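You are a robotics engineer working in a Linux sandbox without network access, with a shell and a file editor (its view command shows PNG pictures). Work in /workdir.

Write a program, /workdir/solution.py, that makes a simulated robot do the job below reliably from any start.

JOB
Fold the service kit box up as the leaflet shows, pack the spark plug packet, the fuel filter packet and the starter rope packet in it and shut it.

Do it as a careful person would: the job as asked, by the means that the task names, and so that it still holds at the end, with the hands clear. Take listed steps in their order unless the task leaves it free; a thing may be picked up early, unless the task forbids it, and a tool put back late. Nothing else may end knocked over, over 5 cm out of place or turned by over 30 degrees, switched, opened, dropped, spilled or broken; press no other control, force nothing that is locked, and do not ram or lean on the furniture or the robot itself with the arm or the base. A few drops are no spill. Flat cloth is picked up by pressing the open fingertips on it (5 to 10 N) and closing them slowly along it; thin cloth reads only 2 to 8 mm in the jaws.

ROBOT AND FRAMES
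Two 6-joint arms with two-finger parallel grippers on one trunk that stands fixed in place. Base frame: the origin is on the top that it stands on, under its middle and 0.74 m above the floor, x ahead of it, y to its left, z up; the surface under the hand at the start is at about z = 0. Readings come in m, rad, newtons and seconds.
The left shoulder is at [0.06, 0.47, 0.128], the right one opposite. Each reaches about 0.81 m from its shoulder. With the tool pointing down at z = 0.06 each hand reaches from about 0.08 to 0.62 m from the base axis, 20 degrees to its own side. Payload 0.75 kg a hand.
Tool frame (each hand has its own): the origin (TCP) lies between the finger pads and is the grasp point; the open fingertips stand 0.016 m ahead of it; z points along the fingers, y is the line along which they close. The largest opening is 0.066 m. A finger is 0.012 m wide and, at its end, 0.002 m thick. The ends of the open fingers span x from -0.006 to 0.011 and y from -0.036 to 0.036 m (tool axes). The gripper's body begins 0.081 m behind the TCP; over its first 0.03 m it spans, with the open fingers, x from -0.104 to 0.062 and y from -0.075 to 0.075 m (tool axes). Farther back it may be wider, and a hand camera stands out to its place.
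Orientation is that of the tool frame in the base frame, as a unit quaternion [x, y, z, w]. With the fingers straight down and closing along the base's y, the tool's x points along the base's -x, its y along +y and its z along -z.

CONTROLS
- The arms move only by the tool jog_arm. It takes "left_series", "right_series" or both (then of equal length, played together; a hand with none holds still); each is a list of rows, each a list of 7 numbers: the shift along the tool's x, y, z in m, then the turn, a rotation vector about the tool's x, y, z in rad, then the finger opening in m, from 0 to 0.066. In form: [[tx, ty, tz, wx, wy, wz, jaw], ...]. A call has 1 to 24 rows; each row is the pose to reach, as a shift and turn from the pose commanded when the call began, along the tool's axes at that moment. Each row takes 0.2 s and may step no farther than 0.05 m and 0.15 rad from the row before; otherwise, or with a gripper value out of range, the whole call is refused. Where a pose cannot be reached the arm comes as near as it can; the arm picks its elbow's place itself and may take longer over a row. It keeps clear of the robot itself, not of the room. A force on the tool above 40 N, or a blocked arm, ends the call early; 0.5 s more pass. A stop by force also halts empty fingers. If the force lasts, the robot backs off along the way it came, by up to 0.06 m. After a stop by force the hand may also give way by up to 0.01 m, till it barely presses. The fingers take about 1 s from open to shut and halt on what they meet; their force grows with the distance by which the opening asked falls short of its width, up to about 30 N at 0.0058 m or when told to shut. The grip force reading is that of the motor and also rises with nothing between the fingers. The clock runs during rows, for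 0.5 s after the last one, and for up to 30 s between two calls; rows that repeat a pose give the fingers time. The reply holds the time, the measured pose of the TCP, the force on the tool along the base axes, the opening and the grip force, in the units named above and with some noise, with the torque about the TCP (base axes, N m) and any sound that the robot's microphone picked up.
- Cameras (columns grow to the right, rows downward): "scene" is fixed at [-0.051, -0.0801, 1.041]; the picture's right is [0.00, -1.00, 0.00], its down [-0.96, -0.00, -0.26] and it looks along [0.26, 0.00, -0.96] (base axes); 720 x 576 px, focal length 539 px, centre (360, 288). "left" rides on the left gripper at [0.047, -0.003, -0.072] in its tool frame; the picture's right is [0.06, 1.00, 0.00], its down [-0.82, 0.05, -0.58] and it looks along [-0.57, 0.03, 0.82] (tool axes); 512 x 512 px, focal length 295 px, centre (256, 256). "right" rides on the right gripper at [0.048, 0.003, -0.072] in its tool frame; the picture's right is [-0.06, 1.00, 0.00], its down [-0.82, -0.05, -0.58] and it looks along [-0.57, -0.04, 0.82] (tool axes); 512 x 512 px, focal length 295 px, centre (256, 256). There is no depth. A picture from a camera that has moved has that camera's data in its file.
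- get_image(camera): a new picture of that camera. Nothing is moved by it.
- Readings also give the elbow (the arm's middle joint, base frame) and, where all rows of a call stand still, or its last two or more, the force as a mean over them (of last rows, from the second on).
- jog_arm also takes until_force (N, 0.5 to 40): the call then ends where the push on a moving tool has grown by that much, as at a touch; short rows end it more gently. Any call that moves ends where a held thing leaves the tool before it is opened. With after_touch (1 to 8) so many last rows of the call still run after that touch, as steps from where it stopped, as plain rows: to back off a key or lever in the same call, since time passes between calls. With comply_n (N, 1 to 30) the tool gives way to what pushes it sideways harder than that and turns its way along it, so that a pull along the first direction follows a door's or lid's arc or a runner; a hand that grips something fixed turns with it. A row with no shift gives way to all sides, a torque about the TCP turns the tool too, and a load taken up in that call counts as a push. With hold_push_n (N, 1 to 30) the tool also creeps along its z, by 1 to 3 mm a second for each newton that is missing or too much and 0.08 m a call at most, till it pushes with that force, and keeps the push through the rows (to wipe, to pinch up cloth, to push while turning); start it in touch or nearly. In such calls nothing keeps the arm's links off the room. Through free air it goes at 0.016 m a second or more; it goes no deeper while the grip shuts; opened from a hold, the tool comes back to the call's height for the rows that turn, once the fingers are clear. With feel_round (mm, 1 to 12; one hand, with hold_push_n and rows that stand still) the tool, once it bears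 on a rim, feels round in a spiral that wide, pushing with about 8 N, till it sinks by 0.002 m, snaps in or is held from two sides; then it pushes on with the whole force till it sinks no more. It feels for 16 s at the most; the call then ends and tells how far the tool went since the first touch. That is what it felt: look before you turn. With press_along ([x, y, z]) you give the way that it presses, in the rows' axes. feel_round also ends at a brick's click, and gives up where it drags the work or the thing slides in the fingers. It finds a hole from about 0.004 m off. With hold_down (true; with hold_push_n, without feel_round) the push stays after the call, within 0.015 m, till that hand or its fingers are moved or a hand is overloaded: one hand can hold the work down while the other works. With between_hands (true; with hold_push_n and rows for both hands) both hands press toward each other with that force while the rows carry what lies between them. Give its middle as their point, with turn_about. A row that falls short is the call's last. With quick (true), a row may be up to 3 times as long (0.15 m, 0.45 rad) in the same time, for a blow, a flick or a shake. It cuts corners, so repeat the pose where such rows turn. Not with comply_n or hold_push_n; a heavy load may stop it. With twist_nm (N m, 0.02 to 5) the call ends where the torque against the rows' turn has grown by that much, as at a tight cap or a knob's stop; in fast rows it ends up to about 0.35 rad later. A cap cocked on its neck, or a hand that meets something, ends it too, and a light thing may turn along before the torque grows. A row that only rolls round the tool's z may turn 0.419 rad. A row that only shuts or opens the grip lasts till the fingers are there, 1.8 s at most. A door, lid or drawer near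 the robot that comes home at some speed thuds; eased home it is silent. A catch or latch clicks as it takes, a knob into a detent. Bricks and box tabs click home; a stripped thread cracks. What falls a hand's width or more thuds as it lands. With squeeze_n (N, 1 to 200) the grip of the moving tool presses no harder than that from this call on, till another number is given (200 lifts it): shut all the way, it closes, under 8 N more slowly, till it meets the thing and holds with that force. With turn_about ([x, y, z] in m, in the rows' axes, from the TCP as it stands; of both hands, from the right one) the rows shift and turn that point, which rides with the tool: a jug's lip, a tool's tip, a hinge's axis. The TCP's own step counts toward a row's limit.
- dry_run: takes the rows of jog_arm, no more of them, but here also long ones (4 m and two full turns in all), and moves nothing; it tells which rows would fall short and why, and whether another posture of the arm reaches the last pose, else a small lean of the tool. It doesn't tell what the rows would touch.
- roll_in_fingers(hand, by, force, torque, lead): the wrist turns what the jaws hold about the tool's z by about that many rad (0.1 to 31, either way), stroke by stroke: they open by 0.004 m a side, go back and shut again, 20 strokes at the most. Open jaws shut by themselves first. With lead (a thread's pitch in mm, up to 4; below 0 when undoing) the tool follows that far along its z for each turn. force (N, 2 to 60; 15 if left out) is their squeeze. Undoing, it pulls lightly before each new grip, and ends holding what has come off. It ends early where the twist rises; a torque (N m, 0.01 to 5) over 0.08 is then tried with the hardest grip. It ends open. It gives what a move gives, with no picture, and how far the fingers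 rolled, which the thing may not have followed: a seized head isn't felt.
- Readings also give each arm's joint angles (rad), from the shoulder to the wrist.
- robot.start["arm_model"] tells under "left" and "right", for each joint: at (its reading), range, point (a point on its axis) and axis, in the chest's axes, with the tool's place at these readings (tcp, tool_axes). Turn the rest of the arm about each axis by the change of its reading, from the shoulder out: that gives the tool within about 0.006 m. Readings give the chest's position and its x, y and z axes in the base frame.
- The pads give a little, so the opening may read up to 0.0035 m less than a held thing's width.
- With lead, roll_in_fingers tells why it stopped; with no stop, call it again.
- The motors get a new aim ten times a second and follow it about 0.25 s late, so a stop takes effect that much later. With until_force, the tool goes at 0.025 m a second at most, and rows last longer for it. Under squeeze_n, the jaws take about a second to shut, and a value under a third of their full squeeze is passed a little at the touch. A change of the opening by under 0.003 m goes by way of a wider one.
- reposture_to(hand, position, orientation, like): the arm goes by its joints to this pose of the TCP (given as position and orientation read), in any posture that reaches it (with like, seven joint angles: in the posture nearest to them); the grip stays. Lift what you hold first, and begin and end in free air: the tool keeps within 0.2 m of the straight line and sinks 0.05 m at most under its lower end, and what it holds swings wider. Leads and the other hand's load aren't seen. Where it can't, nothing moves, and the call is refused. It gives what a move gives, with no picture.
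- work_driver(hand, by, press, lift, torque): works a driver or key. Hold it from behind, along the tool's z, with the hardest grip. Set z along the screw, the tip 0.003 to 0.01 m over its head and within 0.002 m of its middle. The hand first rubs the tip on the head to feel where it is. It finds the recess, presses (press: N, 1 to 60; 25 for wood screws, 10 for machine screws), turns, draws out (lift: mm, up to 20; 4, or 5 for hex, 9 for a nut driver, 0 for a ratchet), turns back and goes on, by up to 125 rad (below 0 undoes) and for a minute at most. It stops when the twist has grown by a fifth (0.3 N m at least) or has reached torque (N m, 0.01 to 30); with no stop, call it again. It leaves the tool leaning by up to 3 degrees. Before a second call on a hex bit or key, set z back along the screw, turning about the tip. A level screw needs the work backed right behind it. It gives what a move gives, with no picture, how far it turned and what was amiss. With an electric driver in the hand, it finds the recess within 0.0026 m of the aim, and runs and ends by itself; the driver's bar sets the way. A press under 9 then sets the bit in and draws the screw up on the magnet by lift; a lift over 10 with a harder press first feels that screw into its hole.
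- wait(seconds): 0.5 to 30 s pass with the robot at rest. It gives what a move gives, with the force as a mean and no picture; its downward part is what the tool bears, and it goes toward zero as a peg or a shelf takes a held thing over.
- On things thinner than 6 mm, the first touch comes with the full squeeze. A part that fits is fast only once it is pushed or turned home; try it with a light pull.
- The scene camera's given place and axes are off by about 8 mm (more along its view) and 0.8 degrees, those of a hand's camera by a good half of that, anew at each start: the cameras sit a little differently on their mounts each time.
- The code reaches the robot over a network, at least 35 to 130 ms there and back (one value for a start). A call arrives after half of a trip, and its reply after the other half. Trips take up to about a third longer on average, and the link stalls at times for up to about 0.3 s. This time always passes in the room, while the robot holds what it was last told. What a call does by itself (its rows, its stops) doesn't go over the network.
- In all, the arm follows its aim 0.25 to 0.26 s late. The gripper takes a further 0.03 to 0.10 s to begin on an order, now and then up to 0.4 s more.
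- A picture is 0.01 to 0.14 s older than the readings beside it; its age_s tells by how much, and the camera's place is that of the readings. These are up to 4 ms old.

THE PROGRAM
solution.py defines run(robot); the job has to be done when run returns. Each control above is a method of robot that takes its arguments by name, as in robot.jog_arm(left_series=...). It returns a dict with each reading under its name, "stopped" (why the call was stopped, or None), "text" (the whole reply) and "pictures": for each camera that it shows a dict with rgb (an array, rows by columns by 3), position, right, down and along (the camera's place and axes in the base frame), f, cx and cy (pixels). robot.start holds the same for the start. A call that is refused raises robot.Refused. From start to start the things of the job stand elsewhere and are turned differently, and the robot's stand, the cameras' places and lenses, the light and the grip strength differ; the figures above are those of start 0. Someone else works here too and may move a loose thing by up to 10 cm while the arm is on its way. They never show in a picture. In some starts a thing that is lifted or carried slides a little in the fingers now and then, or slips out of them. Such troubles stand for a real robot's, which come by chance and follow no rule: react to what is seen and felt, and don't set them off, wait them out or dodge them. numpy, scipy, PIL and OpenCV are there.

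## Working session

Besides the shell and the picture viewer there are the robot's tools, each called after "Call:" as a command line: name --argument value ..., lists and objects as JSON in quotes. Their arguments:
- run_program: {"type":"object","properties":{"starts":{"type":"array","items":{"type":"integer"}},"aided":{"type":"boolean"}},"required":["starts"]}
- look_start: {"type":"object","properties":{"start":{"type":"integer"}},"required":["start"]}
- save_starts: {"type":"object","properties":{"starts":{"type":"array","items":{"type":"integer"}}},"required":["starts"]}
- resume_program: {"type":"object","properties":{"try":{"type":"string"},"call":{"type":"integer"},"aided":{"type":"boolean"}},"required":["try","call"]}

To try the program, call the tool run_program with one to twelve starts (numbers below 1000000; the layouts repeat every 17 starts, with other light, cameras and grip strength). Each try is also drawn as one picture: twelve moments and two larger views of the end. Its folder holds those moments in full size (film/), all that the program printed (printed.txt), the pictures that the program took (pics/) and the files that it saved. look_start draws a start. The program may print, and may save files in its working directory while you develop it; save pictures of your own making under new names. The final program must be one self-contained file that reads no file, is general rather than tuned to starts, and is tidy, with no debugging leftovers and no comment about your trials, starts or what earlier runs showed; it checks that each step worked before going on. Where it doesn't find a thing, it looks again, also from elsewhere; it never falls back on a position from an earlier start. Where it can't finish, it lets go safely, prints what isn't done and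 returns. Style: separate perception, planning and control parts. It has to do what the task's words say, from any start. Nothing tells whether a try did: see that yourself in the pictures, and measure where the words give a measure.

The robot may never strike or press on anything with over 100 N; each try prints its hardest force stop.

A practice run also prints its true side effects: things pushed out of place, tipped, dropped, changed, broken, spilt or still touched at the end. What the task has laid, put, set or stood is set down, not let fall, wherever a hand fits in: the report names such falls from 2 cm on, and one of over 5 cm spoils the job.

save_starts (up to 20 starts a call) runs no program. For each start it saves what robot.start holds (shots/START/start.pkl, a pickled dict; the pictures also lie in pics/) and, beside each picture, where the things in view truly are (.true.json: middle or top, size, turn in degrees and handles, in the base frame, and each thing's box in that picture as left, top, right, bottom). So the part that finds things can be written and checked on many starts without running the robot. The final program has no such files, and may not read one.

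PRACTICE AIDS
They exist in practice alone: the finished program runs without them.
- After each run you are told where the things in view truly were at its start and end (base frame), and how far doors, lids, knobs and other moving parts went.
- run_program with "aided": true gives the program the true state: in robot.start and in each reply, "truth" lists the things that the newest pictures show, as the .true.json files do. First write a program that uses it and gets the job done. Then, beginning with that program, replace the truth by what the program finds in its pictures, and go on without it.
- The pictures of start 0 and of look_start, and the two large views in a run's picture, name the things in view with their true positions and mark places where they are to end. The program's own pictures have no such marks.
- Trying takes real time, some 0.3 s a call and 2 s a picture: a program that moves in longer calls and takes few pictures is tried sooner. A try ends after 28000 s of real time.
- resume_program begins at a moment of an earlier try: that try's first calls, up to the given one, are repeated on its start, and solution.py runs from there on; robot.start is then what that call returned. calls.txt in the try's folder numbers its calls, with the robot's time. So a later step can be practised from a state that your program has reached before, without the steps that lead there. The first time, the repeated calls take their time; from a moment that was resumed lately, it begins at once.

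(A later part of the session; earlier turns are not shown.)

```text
truly, at the start (base frame, m): service kit box middle [0.214, -0.144, 0.002], turned -38.0 degrees; spark plug packet middle [0.087, 0.098, 0.01], turned 172.0 degrees; service kit box inside top [0.215, -0.143, 0.003], turned -38.0 degrees; fuel filter packet middle [0.237, 0.162, 0.01], turned 120.0 degrees; starter rope packet middle [0.677, 0.152, 0.009], turned 20.0 degrees; service kit box right back ear middle [0.36, -0.153, 0.002], turned to 0.0 degrees (shut 90.0, open 0.0); service kit box right side middle [0.308, -0.219, 0.002], turned to 0.0 degrees (shut 90.0, open 0.0); box leaflet middle [0.549, -0.132, 0.133], turned -105.0 degrees; service kit box right lid wing middle [0.404, -0.081, 0.002], turned to 0.0 degrees (shut 90.0, open 0.0); service kit box lid flap middle [0.363, 0.044, 0.002], turned to 0.0 degrees (shut 90.0, open 0.0); service kit box right front ear middle [0.253, -0.287, 0.002], turned to -0.0 degrees (shut 90.0, open 0.0); service kit box back wall middle [0.267, -0.077, 0.002], turned to -0.0 degrees (shut 90.0, open 0.0); service kit box left lid wing middle [0.232, 0.055, 0.002], turned to 0.0 degrees (shut 90.0, open 0.0); service kit box lid middle [0.316, -0.015, 0.002], turned to -0.0 degrees (shut 90.0, open 0.0); service kit box front wall middle [0.16, -0.211, 0.002], turned to -0.0 degrees (shut 90.0, open 0.0); service kit box wall top middle [0.144, -0.232, 0.002], turned to -0.0 degrees (shut 90.0, open 0.0)
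truly, at the end (base frame, m): service kit box middle [0.314, 0.144, 0.002], turned -20.0 degrees; spark plug packet middle [0.258, 0.183, 0.014], turned -141.0 degrees; service kit box inside top [0.315, 0.146, 0.003], turned -20.0 degrees; fuel filter packet middle [0.362, 0.138, 0.013], turned 71.0 degrees; starter rope packet middle [0.312, 0.153, 0.012], turned 70.0 degrees; yellow spray tip middle [0.22, 0.43, 0.008], turned -95.0 degrees; service kit box left lid wing middle [0.272, 0.298, 0.082], turned to 91.7 degrees (shut 90.0, open 0.0); service kit box lid flap middle [0.375, 0.314, 0.126], turned to 48.6 degrees (shut 90.0, open 0.0); red spray tip middle [0.18, 0.35, 0.008], turned -83.0 degrees; service kit box lid middle [0.362, 0.276, 0.068], turned to 7.9 degrees (shut 90.0, open 0.0); service kit box left back ear middle [0.268, 0.224, 0.025], turned to 86.3 degrees (shut 90.0, open 0.0); service kit box back wall middle [0.341, 0.22, 0.015], turned to 35.8 degrees (shut 90.0, open 0.0); service kit box right lid wing middle [0.445, 0.236, 0.082], turned to 91.0 degrees (shut 90.0, open 0.0); service kit box left side middle [0.223, 0.177, 0.025], turned to 89.9 degrees (shut 90.0, open 0.0); service kit box right back ear middle [0.4, 0.176, 0.025], turned to 86.6 degrees (shut 90.0, open 0.0); service kit box wall top middle [0.294, 0.089, 0.049], turned to 90.7 degrees (shut 90.0, open 0.0)
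truly, parts that move: service kit box right back ear turns from 90 (shut) to 0 (open) degrees: 0 at the start, -72.2 to 154.7 on the way, 86.6 at the end; service kit box right side turns from 90 (shut) to 0 (open) degrees: 0 at the start, 0 to 159.9 on the way, 89.3 at the end; service kit box right lid wing turns from 90 (shut) to 0 (open) degrees: 0 at the start, 0 to 172 on the way, 91 at the end; service kit box lid flap turns from 90 (shut) to 0 (open) degrees: 0 at the start, 0 to 98.3 on the way, 48.6 at the end; service kit box right front ear turns from 90 (shut) to 0 (open) degrees: -0 at the start, -72.2 to 152.6 on the way, 89.6 at the end; service kit box back wall turns from 90 (shut) to 0 (open) degrees: -0 at the start, -2.2 to 91.3 on the way, 35.8 at the end; service kit box left lid wing turns from 90 (shut) to 0 (open) degrees: 0 at the start, 0 to 172 on the way, 91.7 at the end; service kit box lid turns from 90 (shut) to 0 (open) degrees: -0 at the start, -0.2 to 27.1 on the way, 7.9 at the end
Not done: shutting the box.

start 6: the program ran to its end; ended at 1706 s after 724 calls; force stops 4, the hardest at 40 N; side effects: none; picture: runs/081_start6/film.png
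truly, at the start (base frame, m): service kit box middle [0.194, -0.173, 0.002], turned 145.0 degrees; spark plug packet middle [0.295, 0.129, 0.01], turned -70.0 degrees; service kit box inside top [0.193, -0.174, 0.003], turned 145.0 degrees; fuel filter packet middle [0.094, 0.074, 0.01], turned -139.0 degrees; starter rope packet middle [0.344, 0.038, 0.009], turned -102.0 degrees; service kit box left front ear middle [0.343, -0.171, 0.002], turned to -0.0 degrees (shut 90.0, open 0.0); service kit box left side middle [0.292, -0.242, 0.002], turned to 0.0 degrees (shut 90.0, open 0.0); service kit box front wall middle [0.243, -0.103, 0.002], turned to -0.0 degrees (shut 90.0, open 0.0); service kit box wall top middle [0.259, -0.081, 0.002], turned to -0.0 degrees (shut 90.0, open 0.0); service kit box inner wall middle [0.274, -0.06, 0.002], turned to -0.0 degrees (shut 90.0, open 0.0); service kit box left back ear middle [0.243, -0.311, 0.002], turned to 0.0 degrees (shut 90.0, open 0.0); service kit box back wall middle [0.145, -0.242, 0.002], turned to -0.0 degrees (shut 90.0, open 0.0); box leaflet middle [0.571, -0.111, 0.133], turned -82.0 degrees; service kit box right front ear middle [0.146, -0.032, 0.002], turned to -0.0 degrees (shut 90.0, open 0.0); service kit box right side middle [0.096, -0.103, 0.002], turned to 0.0 degrees (shut 90.0, open 0.0); service kit box left lid wing middle [0.186, -0.373, 0.002], turned to 0.0 degrees (shut 90.0, open 0.0)
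truly, at the end (base frame, m): service kit box inside top [0.292, 0.04, 0.003], turned 92.0 degrees; yellow spray tip middle [0.22, 0.43, 0.008], turned -95.0 degrees; red spray tip middle [0.18, 0.35, 0.008], turned -83.0 degrees; service kit box right side middle [0.29, 0.137, 0.025], turned to 89.4 degrees (shut 90.0, open 0.0); service kit box right lid wing middle [0.286, 0.133, 0.03], turned to 88.7 degrees (shut 90.0, open 0.0); service kit box right back ear middle [0.233, 0.109, 0.025], turned to 89.4 degrees (shut 90.0, open 0.0)
truly, parts that move: service kit box left front ear turns from 90 (shut) to 0 (open) degrees: -0 at the start, -47.6 to 161.3 on the way, 89.6 at the end; service kit box left side turns from 90 (shut) to 0 (open) degrees: 0 at the start, 0 to 153.2 on the way, 89.4 at the end; service kit box front wall turns from 90 (shut) to 0 (open) degrees: -0 at the start, -3.9 to 90.8 on the way, 89.4 at the end; service kit box wall top turns from 90 (shut) to 0 (open) degrees: -0 at the start, -0.6 to 108.4 on the way, 91.2 at the end; service kit box inner wall turns from 90 (shut) to 0 (open) degrees: -0 at the start, -0.6 to 109.9 on the way, 87.9 at the end; service kit box left back ear turns from 90 (shut) to 0 (open) degrees: 0 at the start, -47.5 to 160 on the way, 89.4 at the end; service kit box back wall turns from 90 (shut) to 0 (open) degrees: -0 at the start, -0.4 to 91.5 on the way, 87.4 at the end; service kit box right front ear turns from 90 (shut) to 0 (open) degrees: -0 at the start, -73.2 to 157.9 on the way, 89.6 at the end
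The box is folded, packed and shut.

start 1: the program ran to its end; ended at 2098 s after 885 calls; force stops 7, the hardest at 40 N; side effects: none; picture: runs/081_start1/film.png
truly, at the start (base frame, m): service kit box middle [0.155, -0.15, 0.002], turned 98.0 degrees; spark plug packet middle [0.206, 0.146, 0.01], turned 4.0 degrees; service kit box inside top [0.154, -0.15, 0.003], turned 98.0 degrees; starter rope packet middle [0.497, 0.194, 0.009], turned 32.0 degrees; service kit box inner wall middle [0.292, -0.13, 0.002], turned to -0.0 degrees (shut 90.0, open 0.0); service kit box wall top middle [0.266, -0.134, 0.002], turned to -0.0 degrees (shut 90.0, open 0.0); service kit box front wall middle [0.24, -0.138, 0.002], turned to -0.0 degrees (shut 90.0, open 0.0); service kit box right front ear middle [0.225, -0.018, 0.002], turned to -0.0 degrees (shut 90.0, open 0.0); box leaflet middle [0.499, -0.295, 0.133], turned -104.0 degrees; service kit box left front ear middle [0.259, -0.256, 0.002], turned to -0.0 degrees (shut 90.0, open 0.0); service kit box right side middle [0.138, -0.031, 0.002], turned to 0.0 degrees (shut 90.0, open 0.0); service kit box left side middle [0.172, -0.269, 0.002], turned to 0.0 degrees (shut 90.0, open 0.0); service kit box back wall middle [0.071, -0.162, 0.002], turned to -0.0 degrees (shut 90.0, open 0.0); service kit box right back ear middle [0.054, -0.043, 0.002], turned to 0.0 degrees (shut 90.0, open 0.0); yellow spray tip middle [0.22, 0.43, 0.008], turned -95.0 degrees; service kit box left back ear middle [0.088, -0.28, 0.002], turned to 0.0 degrees (shut 90.0, open 0.0)
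truly, at the end (base frame, m): service kit box middle [0.241, -0.238, 0.002], turned 149.0 degrees; spark plug packet middle [0.294, -0.263, 0.013], turned 76.0 degrees; service kit box inside top [0.24, -0.239, 0.003], turned 149.0 degrees; fuel filter packet middle [0.198, -0.216, 0.013], turned 57.0 degrees; starter rope packet middle [0.241, -0.24, 0.012], turned 59.0 degrees; service kit box left lid wing middle [0.287, -0.34, 0.092], turned to 88.1 degrees (shut 90.0, open 0.0); service kit box lid flap middle [0.213, -0.283, 0.158], turned to 47.2 degrees (shut 90.0, open 0.0); service kit box lid middle [0.199, -0.307, 0.093], turned to 52.1 degrees (shut 90.0, open 0.0); service kit box left back ear middle [0.27, -0.325, 0.025], turned to 88.3 degrees (shut 90.0, open 0.0); service kit box back wall middle [0.201, -0.304, 0.02], turned to 49.4 degrees (shut 90.0, open 0.0); service kit box left side middle [0.323, -0.288, 0.025], turned to 90.1 degrees (shut 90.0, open 0.0); service kit box right lid wing middle [0.126, -0.243, 0.092], turned to 78.9 degrees (shut 90.0, open 0.0); service kit box right back ear middle [0.15, -0.253, 0.025], turned to 86.4 degrees (shut 90.0, open 0.0); box leaflet middle [0.501, -0.295, 0.133], turned -104.0 degrees; service kit box wall top middle [0.271, -0.188, 0.048], turned to 92.5 degrees (shut 90.0, open 0.0); service kit box inner wall middle [0.269, -0.191, 0.025], turned to 86.6 degrees (shut 90.0, open 0.0)
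truly, parts that move: service kit box inner wall turns from 90 (shut) to 0 (open) degrees: -0 at the start, -0 to 110 on the way, 86.6 at the end; service kit box wall top turns from 90 (shut) to 0 (open) degrees: -0 at the start, -0.5 to 108.1 on the way, 92.5 at the end; service kit box front wall turns from 90 (shut) to 0 (open) degrees: -0 at the start, -2.6 to 90.6 on the way, 89.4 at the end; service kit box right front ear turns from 90 (shut) to 0 (open) degrees: -0 at the start, -76.7 to 162.3 on the way, 89.6 at the end; service kit box left front ear turns from 90 (shut) to 0 (open) degrees: -0 at the start, -65.4 to 158 on the way, 89.6 at the end; service kit box right side turns from 90 (shut) to 0 (open) degrees: 0 at the start, 0 to 160.7 on the way, 89.5 at the end; service kit box left side turns from 90 (shut) to 0 (open) degrees: 0 at the start, 0 to 155.9 on the way, 90.1 at the end; service kit box back wall turns from 90 (shut) to 0 (open) degrees: -0 at the start, -1 to 90.6 on the way, 49.4 at the end
Not done: shutting the box.

start 3: the program ran to its end; ended at 2023 s after 889 calls; force stops 23, the hardest at 56 N; side effects: none; picture: runs/081_start3/film.png
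truly, at the start (base frame, m): service kit box middle [0.193, -0.192, 0.002], turned -150.0 degrees; spark plug packet middle [0.338, 0.189, 0.01], turned 170.0 degrees; service kit box inside top [0.193, -0.194, 0.003], turned -150.0 degrees; fuel filter packet middle [0.252, 0.074, 0.01], turned 20.0 degrees; starter rope packet middle [0.367, 0.106, 0.009], turned -86.0 degrees; service kit box left side middle [0.297, -0.132, 0.002], turned to 0.0 degrees (shut 90.0, open 0.0); service kit box left back ear middle [0.339, -0.205, 0.002], turned to 0.0 degrees (shut 90.0, open 0.0); service kit box left front ear middle [0.252, -0.056, 0.002], turned to -0.0 degrees (shut 90.0, open 0.0); box leaflet middle [0.523, -0.197, 0.133], turned -82.0 degrees; service kit box left lid wing middle [0.371, -0.283, 0.002], turned to 0.0 degrees (shut 90.0, open 0.0); service kit box back wall middle [0.235, -0.266, 0.002], turned to -0.0 degrees (shut 90.0, open 0.0); service kit box front wall middle [0.15, -0.118, 0.002], turned to -0.0 degrees (shut 90.0, open 0.0); service kit box lid middle [0.276, -0.335, 0.002], turned to -0.0 degrees (shut 90.0, open 0.0); service kit box wall top middle [0.136, -0.095, 0.002], turned to -0.0 degrees (shut 90.0, open 0.0); service kit box inner wall middle [0.123, -0.072, 0.002], turned to -0.0 degrees (shut 90.0, open 0.0); service kit box lid flap middle [0.314, -0.4, 0.002], turned to 0.0 degrees (shut 90.0, open 0.0)
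truly, at the end (base frame, m): service kit box middle [0.335, 0.047, 0.002], turned 76.0 degrees; service kit box right lid wing middle [0.353, 0.137, 0.051], turned to 89.2 degrees (shut 90.0, open 0.0); service kit box right side middle [0.358, 0.141, 0.025], turned to 89.8 degrees (shut 90.0, open 0.0); box leaflet middle [0.523, -0.197, 0.133], turned -82.0 degrees
truly, parts that move: service kit box left side turns from 90 (shut) to 0 (open) degrees: 0 at the start, 0 to 152.3 on the way, 89.8 at the end; service kit box left back ear turns from 90 (shut) to 0 (open) degrees: 0 at the start, -44.7 to 159.4 on the way, 89.3 at the end; service kit box left front ear turns from 90 (shut) to 0 (open) degrees: -0 at the start, -44.8 to 158.7 on the way, 89.6 at the end; service kit box left lid wing turns from 90 (shut) to 0 (open) degrees: 0 at the start, 0 to 172 on the way, 89 at the end; service kit box back wall turns from 90 (shut) to 0 (open) degrees: -0 at the start, -3.1 to 91.4 on the way, 85.3 at the end; service kit box front wall turns from 90 (shut) to 0 (open) degrees: -0 at the start, -2.6 to 90.5 on the way, 89.4 at the end; service kit box lid turns from 90 (shut) to 0 (open) degrees: -0 at the start, -0.6 to 76.3 on the way, 76.1 at the end; service kit box wall top turns from 90 (shut) to 0 (open) degrees: -0 at the start, -0.5 to 99 on the way, 95.1 at the end
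Not done: shutting the box.

start 7: the program ran to its end; ended at 1912 s after 791 calls; force stops 5, the hardest at 46 N; side effects: none; picture: runs/081_start7/film.png
truly, at the start (base frame, m): service kit box middle [0.177, -0.262, 0.002], turned 119.0 degrees; spark plug packet middle [0.287, 0.094, 0.01], turned -1.0 degrees; service kit box inside top [0.176, -0.263, 0.003], turned 119.0 degrees; fuel filter packet middle [0.123, -0.02, 0.01], turned 100.0 degrees; starter rope packet middle [0.474, 0.135, 0.009], turned 76.0 degrees; box leaflet middle [0.46, -0.183, 0.133], turned -86.0 degrees; service kit box right front ear middle [0.195, -0.114, 0.002], turned to -0.0 degrees (shut 90.0, open 0.0); service kit box inner wall middle [0.298, -0.194, 0.002], turned to -0.0 degrees (shut 90.0, open 0.0); service kit box left front ear middle [0.312, -0.324, 0.002], turned to -0.0 degrees (shut 90.0, open 0.0); service kit box wall top middle [0.275, -0.207, 0.002], turned to -0.0 degrees (shut 90.0, open 0.0); service kit box front wall middle [0.251, -0.22, 0.002], turned to -0.0 degrees (shut 90.0, open 0.0); service kit box left side middle [0.236, -0.367, 0.002], turned to 0.0 degrees (shut 90.0, open 0.0); service kit box right side middle [0.118, -0.157, 0.002], turned to 0.0 degrees (shut 90.0, open 0.0); service kit box left back ear middle [0.162, -0.408, 0.002], turned to 0.0 degrees (shut 90.0, open 0.0); service kit box back wall middle [0.103, -0.303, 0.002], turned to -0.0 degrees (shut 90.0, open 0.0); red spray tip middle [0.18, 0.35, 0.008], turned -83.0 degrees
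truly, at the end (base frame, m): service kit box middle [0.151, 0.1, 0.002], turned -5.0 degrees; spark plug packet middle [0.102, 0.116, 0.013], turned 57.0 degrees; service kit box inside top [0.151, 0.101, 0.003], turned -5.0 degrees; fuel filter packet middle [0.201, 0.094, 0.013], turned 85.0 degrees; starter rope packet middle [0.151, 0.1, 0.012], turned 85.0 degrees; yellow spray tip middle [0.22, 0.43, 0.008], turned -95.0 degrees; red spray tip middle [0.18, 0.35, 0.008], turned -83.0 degrees; service kit box lid flap middle [0.163, 0.236, 0.157], turned to -10.2 degrees (shut 90.0, open 0.0); service kit box lid middle [0.161, 0.213, 0.085], turned to 37.0 degrees (shut 90.0, open 0.0); service kit box right lid wing middle [0.251, 0.189, 0.092], turned to 89.5 degrees (shut 90.0, open 0.0); service kit box left lid wing middle [0.068, 0.205, 0.092], turned to 89.2 degrees (shut 90.0, open 0.0); service kit box back wall middle [0.158, 0.18, 0.016], turned to 37.8 degrees (shut 90.0, open 0.0); service kit box right back ear middle [0.226, 0.153, 0.025], turned to 87.1 degrees (shut 90.0, open 0.0); box leaflet middle [0.46, -0.183, 0.133], turned -86.0 degrees; service kit box left back ear middle [0.086, 0.165, 0.025], turned to 88.0 degrees (shut 90.0, open 0.0); service kit box right side middle [0.248, 0.091, 0.025], turned to 89.4 degrees (shut 90.0, open 0.0)
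truly, parts that move: service kit box right front ear turns from 90 (shut) to 0 (open) degrees: -0 at the start, -52.6 to 157.8 on the way, 89.6 at the end; service kit box inner wall turns from 90 (shut) to 0 (open) degrees: -0 at the start, -0 to 110 on the way, 87.6 at the end; service kit box left front ear turns from 90 (shut) to 0 (open) degrees: -0 at the start, -74.7 to 161.4 on the way, 89.6 at the end; service kit box wall top turns from 90 (shut) to 0 (open) degrees: -0 at the start, -0.5 to 110 on the way, 91.5 at the end; service kit box front wall turns from 90 (shut) to 0 (open) degrees: -0 at the start, -3.3 to 91.5 on the way, 89.4 at the end; service kit box left side turns from 90 (shut) to 0 (open) degrees: 0 at the start, 0 to 160.5 on the way, 89.4 at the end; service kit box right side turns from 90 (shut) to 0 (open) degrees: 0 at the start, 0 to 154.5 on the way, 89.4 at the end; service kit box left back ear turns from 90 (shut) to 0 (open) degrees: 0 at the start, -74.7 to 159.7 on the way, 88 at the end
Not done: shutting the box.

start 13: the program ran to its end; ended at 150 s after 64 calls; force stops 0; side effects: none; picture: runs/081_start13/film.png
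truly, at the start (base frame, m): service kit box middle [0.22, -0.274, 0.002], turned -177.0 degrees; spark plug packet middle [0.389, -0.121, 0.01], turned -19.0 degrees; service kit box inside top [0.22, -0.276, 0.003], turned -177.0 degrees; fuel filter packet middle [0.002, -0.114, 0.01], turned -22.0 degrees; starter rope packet middle [0.63, -0.016, 0.009], turned 2.0 degrees; box leaflet middle [0.506, -0.476, 0.133], turned -78.0 degrees; service kit box left lid wing middle [0.339, -0.436, 0.002], turned to 0.0 degrees (shut 90.0, open 0.0); service kit box left back ear middle [0.345, -0.352, 0.002], turned to 0.0 degrees (shut 90.0, open 0.0); yellow spray tip middle [0.22, 0.28, 0.008], turned -95.0 degrees; service kit box lid middle [0.229, -0.439, 0.002], turned to -0.0 degrees (shut 90.0, open 0.0); service kit box left side middle [0.34, -0.267, 0.002], turned to 0.0 degrees (shut 90.0, open 0.0); service kit box back wall middle [0.225, -0.359, 0.002], turned to -0.0 degrees (shut 90.0, open 0.0); service kit box lid flap middle [0.234, -0.515, 0.002], turned to 0.0 degrees (shut 90.0, open 0.0); service kit box left front ear middle [0.335, -0.18, 0.002], turned to -0.0 degrees (shut 90.0, open 0.0); red spray tip middle [0.18, 0.2, 0.008], turned -83.0 degrees; service kit box right back ear middle [0.105, -0.366, 0.002], turned to 0.0 degrees (shut 90.0, open 0.0)
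truly, at the end (base frame, m): service kit box middle [0.22, -0.274, 0.002], turned -177.0 degrees; spark plug packet middle [0.337, 0.522, 0.01], turned -122.0 degrees; service kit box inside top [0.22, -0.276, 0.003], turned -177.0 degrees; fuel filter packet middle [0.338, 0.436, 0.01], turned -156.0 degrees; starter rope packet middle [0.63, -0.016, 0.009], turned 2.0 degrees; service kit box lid middle [0.229, -0.439, 0.002], turned to -0.0 degrees (shut 90.0, open 0.0); service kit box lid flap middle [0.234, -0.515, 0.002], turned to 0.0 degrees (shut 90.0, open 0.0); service kit box left lid wing middle [0.339, -0.436, 0.002], turned to 0.0 degrees (shut 90.0, open 0.0); service kit box back wall middle [0.225, -0.359, 0.002], turned to -0.0 degrees (shut 90.0, open 0.0); service kit box left back ear middle [0.345, -0.352, 0.002], turned to 0.0 degrees (shut 90.0, open 0.0); service kit box right back ear middle [0.105, -0.366, 0.002], turned to 0.0 degrees (shut 90.0, open 0.0); yellow spray tip middle [0.22, 0.28, 0.008], turned -95.0 degrees; box leaflet middle [0.506, -0.476, 0.133], turned -78.0 degrees; service kit box left side middle [0.34, -0.267, 0.002], turned to 0.0 degrees (shut 90.0, open 0.0); service kit box right side middle [0.1, -0.281, 0.002], turned to 0.0 degrees (shut 90.0, open 0.0); red spray tip middle [0.18, 0.2, 0.008], turned -83.0 degrees
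truly, parts that move: service kit box left lid wing turns from 90 (shut) to 0 (open) degrees: 0 at the start, 0 to 0 on the way, 0 at the end; service kit box left back ear turns from 90 (shut) to 0 (open) degrees: 0 at the start, 0 to 0 on the way, 0 at the end; service kit box lid turns from 90 (shut) to 0 (open) degrees: -0 at the start, -0 to -0 on the way, -0 at the end; service kit box left side turns from 90 (shut) to 0 (open) degrees: 0 at the start, 0 to 0 on the way, 0 at the end; service kit box back wall turns from 90 (shut) to 0 (open) degrees: -0 at the start, -0 to -0 on the way, -0 at the end; service kit box lid flap turns from 90 (shut) to 0 (open) degrees: 0 at the start, 0 to 0 on the way, 0 at the end; service kit box left front ear turns from 90 (shut) to 0 (open) degrees: -0 at the start, -0 to -0 on the way, -0 at the end; service kit box right back ear turns from 90 (shut) to 0 (open) degrees: 0 at the start, 0 to 0 on the way, 0 at the end
Not done: folding the box up, packing the starter rope packet, packing the fuel filter packet, packi

start 14: the program ran to its end; ended at 1770 s after 718 calls; force stops 3, the hardest at 40 N; side effects: none; picture: runs/081_start14/film.png
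truly, at the start (base frame, m): service kit box middle [0.084, -0.244, 0.002], turned -57.0 degrees; spark plug packet middle [0.174, 0.054, 0.01], turned 119.0 degrees; service kit box inside top [0.086, -0.243, 0.003], turned -57.0 degrees; fuel filter packet middle [0.343, 0.024, 0.01], turned 58.0 degrees; starter rope packet middle [0.405, 0.127, 0.009], turned 74.0 degrees; service kit box lid flap middle [0.285, -0.111, 0.002], turned to 0.0 degrees (shut 90.0, open 0.0); service kit box left lid wing middle [0.165, -0.06, 0.002], turned to 0.0 degrees (shut 90.0, open 0.0); service kit box lid middle [0.222, -0.153, 0.002], turned to -0.0 degrees (shut 90.0, open 0.0); service kit box right lid wing middle [0.285, -0.243, 0.002], turned to 0.0 degrees (shut 90.0, open 0.0); service kit box left back ear middle [0.089, -0.097, 0.002], turned to 0.0 degrees (shut 90.0, open 0.0); service kit box right back ear middle [0.221, -0.297, 0.002], turned to 0.0 degrees (shut 90.0, open 0.0); service kit box back wall middle [0.156, -0.197, 0.002], turned to -0.0 degrees (shut 90.0, open 0.0); box leaflet middle [0.555, -0.258, 0.133], turned -88.0 degrees; service kit box right side middle [0.15, -0.344, 0.002], turned to 0.0 degrees (shut 90.0, open 0.0); service kit box left side middle [0.018, -0.143, 0.002], turned to 0.0 degrees (shut 90.0, open 0.0); red spray tip middle [0.18, 0.3, 0.008], turned -83.0 degrees
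truly, at the end (base frame, m): service kit box middle [0.31, -0.218, 0.002], turned 154.0 degrees; spark plug packet middle [0.369, -0.241, 0.013], turned -115.0 degrees; service kit box inside top [0.309, -0.22, 0.003], turned 154.0 degrees; fuel filter packet middle [0.263, -0.203, 0.013], turned -116.0 degrees; starter rope packet middle [0.313, -0.229, 0.012], turned -116.0 degrees; service kit box lid middle [0.275, -0.289, 0.093], turned to 51.8 degrees (shut 90.0, open 0.0); yellow spray tip middle [0.22, 0.38, 0.008], turned -95.0 degrees; service kit box lid flap middle [0.289, -0.262, 0.154], turned to 59.3 degrees (shut 90.0, open 0.0); service kit box back wall middle [0.276, -0.287, 0.02], turned to 50.7 degrees (shut 90.0, open 0.0); service kit box left back ear middle [0.347, -0.303, 0.025], turned to 86.6 degrees (shut 90.0, open 0.0); red spray tip middle [0.18, 0.3, 0.008], turned -83.0 degrees; service kit box right lid wing middle [0.199, -0.233, 0.092], turned to 84.8 degrees (shut 90.0, open 0.0); service kit box right back ear middle [0.221, -0.241, 0.025], turned to 86.6 degrees (shut 90.0, open 0.0); service kit box left side middle [0.397, -0.26, 0.025], turned to 89.5 degrees (shut 90.0, open 0.0); service kit box right side middle [0.223, -0.176, 0.025], turned to 89.5 degrees (shut 90.0, open 0.0); service kit box wall top middle [0.335, -0.166, 0.048], turned to 92.8 degrees (shut 90.0, open 0.0)
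truly, parts that move: service kit box lid flap turns from 90 (shut) to 0 (open) degrees: 0 at the start, 0 to 113.8 on the way, 59.3 at the end; service kit box left lid wing turns from 90 (shut) to 0 (open) degrees: 0 at the start, 0 to 172 on the way, 85 at the end; service kit box lid turns from 90 (shut) to 0 (open) degrees: -0 at the start, -0.2 to 88.1 on the way, 51.8 at the end; service kit box right lid wing turns from 90 (shut) to 0 (open) degrees: 0 at the start, 0 to 172 on the way, 84.8 at the end; service kit box left back ear turns from 90 (shut) to 0 (open) degrees: 0 at the start, -44.5 to 160.6 on the way, 86.6 at the end; service kit box right back ear turns from 90 (shut) to 0 (open) degrees: 0 at the start, -37.8 to 158.7 on the way, 86.6 at the end; service kit box back wall turns from 90 (shut) to 0 (open) degrees: -0 at the start, -2.5 to 91.4 on the way, 50.7 at the end; service kit box right side turns from 90 (shut) to 0 (open) degrees: 0 at the start, 0 to 150.3 on the way, 89.5 at the end
Not done: shutting the box.

start 5: the program ran to its end; ended at 2591 s after 1096 calls; force stops 6, the hardest at 40 N; side effects: none; picture: runs/081_start5/film.png
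truly, at the start (base frame, m): service kit box middle [0.091, -0.297, 0.002], turned 163.0 degrees; spark plug packet middle [0.122, 0.102, 0.01], turned 8.0 degrees; service kit box inside top [0.091, -0.298, 0.003], turned 163.0 degrees; fuel filter packet middle [0.202, -0.107, 0.01], turned -129.0 degrees; starter rope packet middle [0.477, -0.012, 0.009], turned -110.0 degrees; box leaflet middle [0.389, -0.295, 0.133], turned -101.0 degrees; service kit box inner wall middle [0.131, -0.164, 0.002], turned to -0.0 degrees (shut 90.0, open 0.0); service kit box left side middle [0.206, -0.331, 0.002], turned to 0.0 degrees (shut 90.0, open 0.0); service kit box wall top middle [0.123, -0.189, 0.002], turned to -0.0 degrees (shut 90.0, open 0.0); service kit box left front ear middle [0.231, -0.247, 0.002], turned to -0.0 degrees (shut 90.0, open 0.0); service kit box left back ear middle [0.182, -0.412, 0.002], turned to 0.0 degrees (shut 90.0, open 0.0); service kit box front wall middle [0.116, -0.215, 0.002], turned to -0.0 degrees (shut 90.0, open 0.0); service kit box left lid wing middle [0.148, -0.489, 0.002], turned to 0.0 degrees (shut 90.0, open 0.0); service kit box back wall middle [0.067, -0.378, 0.002], turned to -0.0 degrees (shut 90.0, open 0.0); service kit box lid middle [0.044, -0.455, 0.002], turned to -0.0 degrees (shut 90.0, open 0.0); service kit box right front ear middle [0.001, -0.179, 0.002], turned to -0.0 degrees (shut 90.0, open 0.0)
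truly, at the end (base frame, m): service kit box middle [0.159, -0.138, 0.002], turned 69.0 degrees; spark plug packet middle [0.128, -0.186, 0.013], turned 160.0 degrees; service kit box inside top [0.157, -0.138, 0.003], turned 69.0 degrees; fuel filter packet middle [0.165, -0.088, 0.013], turned -21.0 degrees; starter rope packet middle [0.146, -0.139, 0.012], turned -21.0 degrees; box leaflet middle [0.389, -0.295, 0.133], turned -101.0 degrees; service kit box left side middle [0.125, -0.228, 0.025], turned to 90.6 degrees (shut 90.0, open 0.0); service kit box wall top middle [0.214, -0.159, 0.048], turned to 94.3 degrees (shut 90.0, open 0.0); service kit box front wall middle [0.217, -0.16, 0.025], turned to 89.4 degrees (shut 90.0, open 0.0); service kit box inner wall middle [0.21, -0.158, 0.025], turned to 84.9 degrees (shut 90.0, open 0.0); service kit box lid flap middle [0.077, -0.107, 0.162], turned to -47.7 degrees (shut 90.0, open 0.0); service kit box lid middle [0.08, -0.108, 0.092], turned to 52.5 degrees (shut 90.0, open 0.0); service kit box back wall middle [0.086, -0.111, 0.019], turned to 46.9 degrees (shut 90.0, open 0.0)
truly, parts that move: service kit box inner wall turns from 90 (shut) to 0 (open) degrees: -0 at the start, -0 to 110.3 on the way, 84.9 at the end; service kit box left side turns from 90 (shut) to 0 (open) degrees: 0 at the start, 0 to 155.4 on the way, 90.6 at the end; service kit box wall top turns from 90 (shut) to 0 (open) degrees: -0 at the start, -0.2 to 105.8 on the way, 94.3 at the end; service kit box left front ear turns from 90 (shut) to 0 (open) degrees: -0 at the start, -56.2 to 162.7 on the way, 89.6 at the end; service kit box left back ear turns from 90 (shut) to 0 (open) degrees: 0 at the start, -56.2 to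 158.2 on the way, 88.3 at the end; service kit box front wall turns from 90 (shut) to 0 (open) degrees: -0 at the start, -0 to 90.6 on the way, 89.4 at the end; service kit box left lid wing turns from 90 (shut) to 0 (open) degrees: 0 at the start, 0 to 172 on the way, 88.7 at the end; service kit box back wall turns from 90 (shut) to 0 (open) degrees: -0 at the start, -1.5 to 90.6 on the way, 46.9 at the end
Not done: shutting the box.

start 9: the program ran to its end; ended at 2251 s after 950 calls; force stops 8, the hardest at 41 N; side effects: none; picture: runs/081_start9/film.png
truly, at the start (base frame, m): service kit box middle [0.093, -0.232, 0.002], turned 149.0 degrees; spark plug packet middle [0.226, -0.032, 0.01], turned -26.0 degrees; service kit box inside top [0.092, -0.234, 0.003], turned 149.0 degrees; fuel filter packet middle [0.253, 0.076, 0.01], turned 162.0 degrees; starter rope packet middle [0.165, 0.15, 0.009], turned 39.0 degrees; box leaflet middle [0.382, -0.323, 0.133], turned -84.0 degrees; service kit box left side middle [0.196, -0.294, 0.002], turned to 0.0 degrees (shut 90.0, open 0.0); service kit box left back ear middle [0.152, -0.367, 0.002], turned to 0.0 degrees (shut 90.0, open 0.0); service kit box left front ear middle [0.241, -0.22, 0.002], turned to -0.0 degrees (shut 90.0, open 0.0); service kit box back wall middle [0.049, -0.305, 0.002], turned to -0.0 degrees (shut 90.0, open 0.0); service kit box front wall middle [0.137, -0.159, 0.002], turned to -0.0 degrees (shut 90.0, open 0.0); service kit box wall top middle [0.151, -0.136, 0.002], turned to -0.0 degrees (shut 90.0, open 0.0); yellow spray tip middle [0.12, 0.43, 0.008], turned -95.0 degrees; service kit box lid middle [0.007, -0.374, 0.002], turned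 to -0.0 degrees (shut 90.0, open 0.0); service kit box inner wall middle [0.165, -0.114, 0.002], turned to -0.0 degrees (shut 90.0, open 0.0); service kit box lid flap middle [-0.032, -0.438, 0.002], turned to 0.0 degrees (shut 90.0, open 0.0)
truly, at the end (base frame, m): service kit box middle [0.06, -0.221, 0.002], turned 70.0 degrees; spark plug packet middle [0.044, -0.276, 0.013], turned 159.0 degrees; service kit box inside top [0.058, -0.221, 0.003], turned 70.0 degrees; fuel filter packet middle [0.085, -0.178, 0.013], turned 155.0 degrees; starter rope packet middle [0.05, -0.223, 0.012], turned 160.0 degrees; box leaflet middle [0.385, -0.331, 0.133], turned -84.0 degrees; yellow spray tip middle [0.12, 0.43, 0.008], turned -95.0 degrees; service kit box wall top middle [0.115, -0.241, 0.049], turned to 90.6 degrees (shut 90.0, open 0.0); service kit box front wall middle [0.118, -0.242, 0.025], turned to 89.4 degrees (shut 90.0, open 0.0); service kit box inner wall middle [0.112, -0.24, 0.025], turned to 88.6 degrees (shut 90.0, open 0.0); service kit box left side middle [0.028, -0.312, 0.025], turned to 90.9 degrees (shut 90.0, open 0.0); service kit box lid middle [0.053, -0.219, 0.047], turned to 94.2 degrees (shut 90.0, open 0.0); service kit box right front ear middle [0.138, -0.177, 0.025], turned to 89.6 degrees (shut 90.0, open 0.0); service kit box back wall middle [0.001, -0.2, 0.025], turned to 87.4 degrees (shut 90.0, open 0.0); service kit box right side middle [0.092, -0.13, 0.025], turned to 89.4 degrees (shut 90.0, open 0.0)
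truly, parts that move: service kit box left side turns from 90 (shut) to 0 (open) degrees: 0 at the start, 0 to 161 on the way, 90.9 at the end; service kit box left back ear turns from 90 (shut) to 0 (open) degrees: 0 at the start, -76 to 162.2 on the way, 89.5 at the end; service kit box left front ear turns from 90 (shut) to 0 (open) degrees: -0 at the start, -76 to 161 on the way, 89.6 at the end; service kit box back wall turns from 90 (shut) to 0 (open) degrees: -0 at the start, -1.9 to 91.4 on the way, 87.4 at the end; service kit box front wall turns from 90 (shut) to 0 (open) degrees: -0 at the start, -2.7 to 90.6 on the way, 89.4 at the end; service kit box wall top turns from 90 (shut) to 0 (open) degrees: -0 at the start, -0.5 to 103.5 on the way, 90.6 at the end; service kit box lid turns from 90 (shut) to 0 (open) degrees: -0 at the start, -0.3 to 94.2 on the way, 94.2 at the end; service kit box inner wall turns from 90 (shut) to 0 (open) degrees: -0 at the start, -0 to 108.1 on the way, 88.6 at the end
The box is folded, packed and shut.
```

```bash
cd /workdir; python3 dev/sm.py 081 1500
```

```text
081_start0 t1906 c188:  Cst s Cfu Csp lift@78r:RS13 {!row 10 (right hand): 40 N.} fold@88r:RS88 lift@111r:LS16 {!row 9 (right hand): 44 N.} fold@121r/4:LS82 fold@145l:LS88 pinc@166r:LBE83 pinc@180r:RFE83 SLIDE@191 d pinc@233l:LFE83 pinc@252l:RBE83 lift@271l:FW11 fold@282l:FW44 pinc@294l:FW42,WT47,IW4(2) roll@313l:FW89,WT86(78),IW93(101) {[340] heard click, click} latc@338l:FW89,WT86(95),IW93(84) lift@356r:WT87(95),LW16 fold@366r:LW91 pinc@383l:WT88(94),IW91(85),LBE90 pinc@403l:RBE88 lift@425l:RW14 fold@444r:RW92 SLIDE@452 d pinc@500l:BW35 pinc@517l:flap50 Cstin Cfuin Cspin SLIDE@563 d {!row 8 (left hand): 40 N.} shut@585l/5:WT93,BW45(49),lid17(12),flap55 SLIDE@603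 d Cspin s Cspin {!row 21 (left hand): 40 N.} shut@652l/5:BW47,lid11,flap72(48) SLIDE@668 d {!the flap has come down on the front wall.} shut@691r:BW46,lid24,flap48 {!the flap has come down on the front wall.} shut@711r:BW47,lid33,flap48 shut@731l/8:BW46(50),lid57(52),flap20 {!row 8 (left hand): 46 N.} shut@769l/7:BW51,lid55,flap26 SLIDE@790 d {!row 18 (right hand): 40 N.} shut@820r/7:WT98(93),IW82(86),BW51,lid54,flap28(25) {Giving up, as lid has been tried too often.} {Not done: shutting the box.}
081_start1 t2068 c213:  {!the fingers have missed the starter rope packet.} Cfu Csp Cst lift@81r:LS12 {!row 10 (right hand): 40 N.} fold@92r:LS81 {!row 3 (right hand): 40 N.} fold@113r/4:LS86 SLIDE@128 d {!row 3 (left hand): 40 N.} lift@151l:RS0 lift@173r:RS6 fold@193l:RS83 fold@204l:RS88 pinc@222r:RBE84 pinc@241l:RFE83 pinc@262r:LBE81 pinc@282r:LFE85 lift@302l:FW11,WT2(8),IW3(0) fold@323l:FW43,WT14(10),IW-4(1) pinc@337l:FW37,WT44(56),IW17(1) roll@356l:FW89,WT86(80),IW93(99) {[371] heard click, click} latc@369l:FW89,WT86(89),IW93(90) lift@387r:LW14 fold@397r:LW89 pinc@415r:LBE90 {!row 7 (left hand): 40 N.} lift@435r/4:RW0 lift@460r:RW28 fold@478r:RW91 pinc@495l:BW30 pinc@509r:flap51 Cstin Cfuin s Cspin {!row 7 (right hand): 40 N.} <592 found carton e[-0. 5. 1.]> shut@569r/11:BW37,lid11(8),flap44 SLIDE@598 d {!the flap has come down on the front wall.} shut@623l/4:BW39,lid37,flap19(23) SLIDE@640 d {!the flap has come down on the front wall.} shut@666l:BW47,lid39,flap29 {!the flap has come down on the front wall.} shut@687l/4:BW46,lid38,flap17(11) SLIDE@703 d shut@733r/12:WT91,BW37,lid41,flap20(10) {!the pictures do not show how the back wall stands.} shut@733r:BW35,lid43,flap16(10) SLIDE@771 d {!row 15 (left hand): 40 N.} shut@795l/6:BW41,lid45,flap32,RW87(80) SLIDE@815 d {.} shut@831r/10:BW49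,lid54,flap46,RW87(79) SLIDE@858 d {Giving up, as lid has been tried too often.} {Not done: shutting the box.}
081_start13 t133 c17:  {!no hand can carry the starter rope packet.} Cfu s Csp {!no hand can carry the starter rope packet.} {!no hand can carry the starter rope packet.} {.} {Giving up, as starter rope has been tried too often.} {Not done: folding the box up, packing the starter rope packet, packing the fuel filter packet, packing the spa}
081_start14 t1723 c182:  {!the fingers have missed the starter rope packet.} Cfu Csp Cst SLIDE@73 d lift@98r:RS17 fold@109r:RS84 lift@129r:LS16 fold@140r:LS85 pinc@157r:RFE83 pinc@169r:LFE82 pinc@188r:LBE85 SLIDE@199 d pinc@216l:RBE84 lift@236r:FW0 lift@249r:FW8,WT-0(9),IW9(-0) fold@268r:FW43,WT2(11),IW9(1) pinc@280r:FW41,WT46(49),IW4(2) roll@298r:FW89,WT86(78),IW93(102) {[323] heard click, click} {!row 8 (right hand): 40 N.} latc@321r/4:FW90,WT86(90),IW93(89) lift@343l:RW16 fold@353l:RW91 lift@370l:LW16 fold@381l:LW92 SLIDE@389 d pinc@415l:BW35 pinc@432l:flap50 Cstin Cfuin Cspin SLIDE@476 d {!row 8 (left hand): 40 N.} shut@499l/6:WT90,BW43(45),lid15(12),flap45(49) SLIDE@519 d {!the flap has come down on the front wall.} shut@535r:BW46,lid23,flap51 {!the flap has come down on the front wall.} shut@555r:BW45,lid26,flap50 shut@576r/6:BW42,lid49,flap24 SLIDE@600 d {!the flap has come down on the front wall.} shut@616l/5:WT86(91),IW93(88),BW50,lid52,flap34 {!row 14 (left hand): 40 N.} shut@640l/4:WT86(93),IW94(86),BW50,lid54,flap48 SLIDE@656 d {[682] REFUSED jog_arm row 1 steps farther than a row can; nothing moved} {!a move was refused (row 1 steps farther than a row can; nothing moved).} shut@678r/9:BW53,lid51,flap58 {Giving up, as lid has been tried too often.} {Not done: shutting the box.}
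081_start15 t1959 c198:  Cst Cfu s Csp SLIDE@74 d lift@99r:RS14 {!row 10 (right hand): 40 N.} fold@109r:RS85 lift@132r:LS17 fold@151l:LS84,LBE-29(-32) pinc@170r:LBE85 pinc@189r:LFE84 pinc@208r:RBE86 {[231] right hand out of reach, approached as far as the arm can row 11 (row 11: the arm would meet the other a} {!an arm could not follow its path.} pinc@228r:RFE24(18) pinc@248r:RFE88(85) lift@268l:WT-1(8),IW7(-2) lift@279l:FW11,WT0(10),IW9(0) fold@297l/5:FW41 pinc@316r:FW35(38),WT50(56),IW15(1) SLIDE@326 d {[355] heard click, click} roll@349l:FW91,WT86(81),IW93(98) latc@362l:FW91,WT86,IW93 pinc@378l:LBE91 lift@396r:LW18 fold@415r:LW90 lift@431r:RW17 fold@451r:RW92 SLIDE@459 d pinc@499l:BW34 pinc@516l:flap49 Cstin Cfuin Cspin SLIDE@564 d {!row 8 (left hand): 40 N.} shut@587l/6:BW43,lid13,flap47 SLIDE@606 d {!row 22 (left hand): 40 N.} shut@627l/5:BW45,lid15,flap46 SLIDE@644 d {!the flap has come down on the front wall.} shut@664r:BW45,lid23,flap50 shut@686r/6:BW48,lid54,flap21(24) {!the flap has come down on the front wall.} shut@720r/6:BW50,lid55,flap44 {!row 8 (left hand): 40 N.} shut@751l/5:WT92,IW88(85),BW51,lid49,flap50(47) SLIDE@769 d {!row 19 (right hand): 40 N.} shut@793r/7:BW50,lid55,flap44 {Giving up, as lid has been tried too often.} {Not done: shutting the box.}
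081_start16 t1884 c173:  s Cst Cfu Csp SLIDE@73 d lift@143l:LS14 {!row 10 (left hand): 40 N.} fold@153l:LS83 fold@176l:LS89 {!row 4 (left hand): 40 N.} lift@195l/4:RS0 lift@218l:RS24 fold@236r:RS86 pinc@254l:RBE84 pinc@273l:LBE83 pinc@293l:LFE85 pinc@314l:RFE83 lift@334r:FW6 fold@352r:FW43,WT1(13),IW14(1) pinc@364l:FW38,WT55(58),IW6(1) {[389] heard click, click} roll@382r:FW89,WT86(81),IW93(98) {!row 8 (right hand): 40 N.} latc@406r/4:FW90,WT86(90),IW93(89) pinc@429l:LBE87 SLIDE@440 d lift@469l:LW10 fold@479l:LW90 {!row 3 (left hand): 40 N.} lift@496l:RW0 {.} lift@518l:RW0 SLIDE@532 d lift@556r:RW29 fold@566r:RW90 SLIDE@574 d pinc@606l:BW36 pinc@622l:flap50 Cstin Cfuin Cspin SLIDE@666 d {.} shut@689l/5:BW43,lid15(12),flap46 SLIDE@707 d {.} shut@734l/5:BW46,lid15,flap44 SLIDE@750 d {!the flap has come down on the front wall.} shut@778r:BW46,lid29,flap48 shut@797r:BW86,lid90(95),flap85 {The box is folded, packed and shut.}
081_start3 t1999 c238:  Cst Cfu Csp lift@75r:LS18 fold@85r:LS84 lift@105r:RS13 {!row 10 (right hand): 40 N.} fold@115r:RS84 pinc@138r:LBE84 pinc@157r:RFE83 {[176] left hand out of reach, approached as far as the arm can row 3 (row 3: the arm would meet the robot's bo} {!an arm could not follow its path.} <182 look failed left> {!the left hand did not come down on the card.} SLIDE@189 <193 look failed right> d pinc@225l:LFE84 pinc@244l:RBE86 lift@264l:FW12,IW-4(0) fold@275l:FW44 pinc@288l:FW40,WT51 {[312] heard click, click} roll@306l:FW89,WT86(81),IW93(98) latc@320l/4:FW89,WT86(93),IW93(86) <339 look failed left> lift@346r:IW93(86),LW17 fold@357r:IW92(86),LW91 lift@377r:WT90(93),RW14 SLIDE@386 d fold@417r:RW90 pinc@433l:BW36 pinc@449l:flap51 Cstin Cfuin Cspin SLIDE@498 d {!row 8 (left hand): 40 N.} <547 found carton e[10. -5. -0.]> shut@527l/8:BW45,lid10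,flap47 SLIDE@551 d {!row 22 (left hand): 40 N.} shut@574l/5:BW45,lid15,flap45 SLIDE@591 d {!the flap has come down on the front wall.} shut@609r:BW46,lid28,flap59(51) {!the flap has come down on the front wall.} <643 found carton e[ 8. 0. -0.]> shut@629r/9:BW95(85),lid66(76),flap91 {!the flap has come down on the front wall.} shut@662r/4:BW85,lid76,flap93(90) {!row 2 (right hand): 43 N.} shut@687r:BW85,lid76,flap92 SLIDE@705 {!row 6 (right hand): 56 N. ...... 28 look failed right> {.} SLIDE@829 {.} SLIDE@837 {.} SLIDE@847 {.} SLIDE@857 {.} SLIDE@867 {.} SLIDE@877 {.} {Giving up, as sliding the carton has been tried too often.} {Not done: shutting the box.}
081_start4 t1485 c148:  s Cst Cfu Csp lift@78r:RS16 fold@88r:RS86 {!row 7 (left hand): 40 N.} lift@106r:LS0 SLIDE@120 d lift@150l:LS16 {!row 9 (left hand): 40 N.} fold@160l:LS82 fold@181l:LS89 pinc@199l:LBE83 pinc@212l:RBE81 pinc@233l:LFE83 pinc@254l:RFE82 lift@274r:FW6,IW-3(-0) fold@292r:FW34(41),WT-28(14),IW63(1) pinc@309l:FW32,WT47(56),IW14(1) {[333] heard click, click} roll@327r:FW89,WT86(80),IW93(99) latc@350r:FW89,WT86(91),IW93(88) pinc@368l:LBE85 pinc@388l:RBE87 lift@406l:LW17 fold@417l:LW91 lift@434l:RW17 SLIDE@443 d fold@460r:RW91 pinc@477l:BW35 pinc@494l:flap49 {!the fingers have missed the starter rope packet.} Cstin Cfuin Cspin SLIDE@549 d {!row 8 (left hand): 40 N.} <598 found carton e[ 3. -6. -0.]> <606 found carton e[ 2. -4. 0.]> shut@572l/15:BW86(33),lid90(~8),flap88(~49) {!the pictures do not show how the back wall stands.} shut@572l:BW35,lid5(8),flap55(49) SLIDE@615 d s Cspin {!no hand can carry the spark plug packet.} {!no hand can carry the spark plug packet.} {!no hand can carry the spark plug packet.} {.} {Giving up, as spark plug has been tried too often.} {Not done: shutting the box.}
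081_start5 t2575 c312: {[23] right hand out of reach, approached as far as the arm can row 6 (row 6: the arm would meet the robot's bo} {[25] right hand out of reach, approached as far as the arm can row 2 (row 2: the arm would meet the robot's bo} s Cst s Cfu Csp SLIDE@79 d lift@185l:LS0 lift@195l:LS14 {!row 10 (left hand): 40 N.} fold@205l:LS82 fold@228l:LS88 {!row 3 (right hand): 40 N.} lift@247r:RS0 {!row 3 (right hand): 40 N.} lift@268r:RS0 {!row 4 (left hand): 40 N.} lift@289l:RS0 lift@313r:RS12 fold@324r:RS83 fold@335r:RS88 pinc@354l:LFE84 pinc@366l:LBE84 pinc@388r:RFE84 pinc@408r:RBE84 lift@430l:FW11 fold@450l:FW44 pinc@462l:FW39,WT45(54),IW13(2) roll@480l:FW65(51),WT17(55),IW58(36) SLIDE@502 d <529 look failed right> {!row 17 (right hand): 40 N.} roll@531r/4:FW51,WT56,IW34 {[558] heard click, click} roll@553r:FW91,WT87(81),IW93(98) latc@567r:FW90,WT86(89),IW93(90) lift@584l:LW9 fold@594l:LW91 pinc@611r:RBE91 lift@630l:RW30 fold@640l:RW95(90) SLIDE@648 d pinc@664l:LBE88 pinc@685l:BW34 pinc@702l:flap50 Cstin Cfuin Cspin SLIDE@749 d {[780] left hand out of reach, approached as far as the arm can row 4 (row 4: joint 5 at its end (1 is at the s} {!the flap has come down on the front wall.} shut@773l/11:BW58(46),lid99(31),flap62(35) {!the pictures do not show how the back wall stands.} shut@773l/9:B ...... 1035r/8:BW86(47),lid80(53),flap94(-48) {.} shut@1035r/4:BW50(47),lid57(53),flap78(-48) SLIDE@1067 d <1090 look failed right> {Giving up, as lid has been tried too often.} {Not done: shutting the box.}
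081_start6 t1694 c160:  Cst Cfu s Csp lift@77r:LS16 fold@87r:LS84 lift@105r:RS14 fold@125r:RS86 pinc@145r:RBE84 pinc@157r:LBE84 SLIDE@168 d pinc@184r:LFE85 <198 look failed right> pinc@205l:RFE84 lift@227r:FW5,WT1(12),IW9(-0) fold@248l:FW37(42),WT41(14),IW-18(1) pinc@261r:FW33(37),WT46(56),IW18(1) {!row 3 (right hand): 40 N.} roll@281l:FW52,WT42(56),IW54(38) {[312] heard click, click} roll@306l:FW90,WT86(80),IW93(99) {!row 7 (left hand): 40 N.} latc@328l/4:FW90,WT86,IW93 {[357] left hand out of reach, approached as far as the arm can row 6 (row 6: the arm would meet the other arm;} {!an arm could not follow its path.} pinc@352l:RBE88 SLIDE@367 d lift@405r:RW15 fold@415r:RW91 lift@432l:LW25 fold@449l:LW91 pinc@467l:BW36 pinc@483l:flap49 Cstin s Cfuin Cspin SLIDE@542 d {!row 8 (right hand): 40 N.} shut@572r/10:BW46,lid14,flap51 {[617] right hand out of reach, approached as far as the arm can row 5 (row 5: joint 5 at its end (1 is at the } {!the flap has come down on the front wall.} shut@611r:BW45,lid23,flap48 SLIDE@624 d {!row 21 (right hand): 40 N.} shut@642r/7:BW40,lid23,flap50 SLIDE@663 d {!the flap has come down on the front wall.} shut@685l:BW41,lid45,flap80 shut@707l:BW86,lid95,flap83(86) {The box is folded, packed and shut.}
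081_start7 t1871 c180:  Cst Cfu Csp lift@76r:LS14 fold@86r/4:LS92 SLIDE@99 d <110 look failed right> d lift@127r:LBE-50(-37),RS16 fold@137r:LBE-50(-37),RS86 pinc@155r:LBE83 pinc@175r:RBE84 SLIDE@186 d <204 look failed right> pinc@211l:RFE83 pinc@232r:LFE83 lift@252r:FW11 fold@273r:FW45,WT1(4) pinc@286r:FW43,WT53(56),IW4(1) {!row 9 (left hand): 40 N.} roll@303l/4:FW51,WT48(57),IW34(25) roll@328l:FW51,WT57,IW41 {[365] heard click, click} roll@357l:FW89,WT86(80),IW93(98) {!row 8 (left hand): 40 N.} latc@379l/5:FW89,WT86(91),IW93(88) {[404] right hand out of reach, approached as far as the arm can row 20 (row 20: the arm would meet the robot's} {!an arm could not follow its path.} SLIDE@405 d lift@439r:LW12 fold@449r:LW90 lift@469l:RW6 fold@488l:IW96(88),RW90 pinc@506r:WT82(91),IW97(88),LBE89 pinc@524r:WT84(91),RBE87 SLIDE@534 d pinc@575l:WT85(91),IW95(88),BW33(28),lid2(9) pinc@590l:lid7(10),flap50 {!the fingers have missed the starter rope packet.} Cstin Cfuin Cspin SLIDE@643 d {!row 8 (left hand): 40 N.} <674 found carton e[-1. 7. 1.]> shut@658l/8:BW38,lid8,flap49(44) SLIDE@681 d s Cspin {!the flap has come down on the front wall.} shut@720l:BW48,lid26(32),flap21(7) SLIDE@735 d shut@762l/10:BW38,lid30(37),flap16(-10) {!no place suits the next step.} {!no place suits the next step.} {!no place suits the next step.} {.} {Giving up, as sliding the carton has been tried too often.} {Not done: shutting the box.}
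081_start9 t2231 c208:  Cst Cfu Csp lift@77r:LS15 {!row 9 (right hand): 40 N.} fold@88r/7:LS83 fold@117r:LS89 lift@138r:RS16 {!row 9 (right hand): 41 N.} fold@148r:RS84 pinc@171r:RBE82 SLIDE@183 d {!the left hand has no free way.} pinc@216l:RFE83 pinc@238r:LFE84 pinc@251r:LBE83 lift@272r:FW9,WT-0(7),IW5(0) SLIDE@284 d fold@302l:FW42,WT14(9),IW-3(1) pinc@315r:FW41,WT7(53),IW52(2) roll@332l:FW53,WT53,IW35 roll@362l:FW89,WT86(79),IW93(100) {[386] heard click, click} {!row 8 (left hand): 40 N.} latc@384l/4:FW90,WT86(89),IW93 SLIDE@399 d pinc@474l:LBE89 lift@495l:LW28 fold@505l:LW90 pinc@523r:RBE89 {!row 3 (left hand): 40 N.} lift@544l:RW0 {!row 4 (left hand): 40 N.} lift@566l/4:RW0 SLIDE@581 d lift@613l:RW17 fold@623l:RW86(91) fold@633l:RW95 pinc@649r:BW33 pinc@664l:flap50 s Cstin Cfuin Cspin SLIDE@715 d {.} shut@731l/9:BW43,lid7(10),flap47 SLIDE@756 d {.} shut@776l/7:BW46,lid14,flap44 SLIDE@798 d {.} {[839] STOP in row 17 (left hand): the arm was blocked (hand on} shut@817l/8:BW44(22),lid91(7),flap21(46) {!row 17 (left hand): the arm was blocked (hand on something outside).} shut@817l/6:BW32,lid6(10),flap49(44) SLIDE@852 d {!the flap has come down on the front wall.} shut@878l/5:BW45,lid32,flap44(48) SLIDE@896 d shut@936r:BW87,lid95,flap83(86) {The box is folded, packed and shut.}
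```

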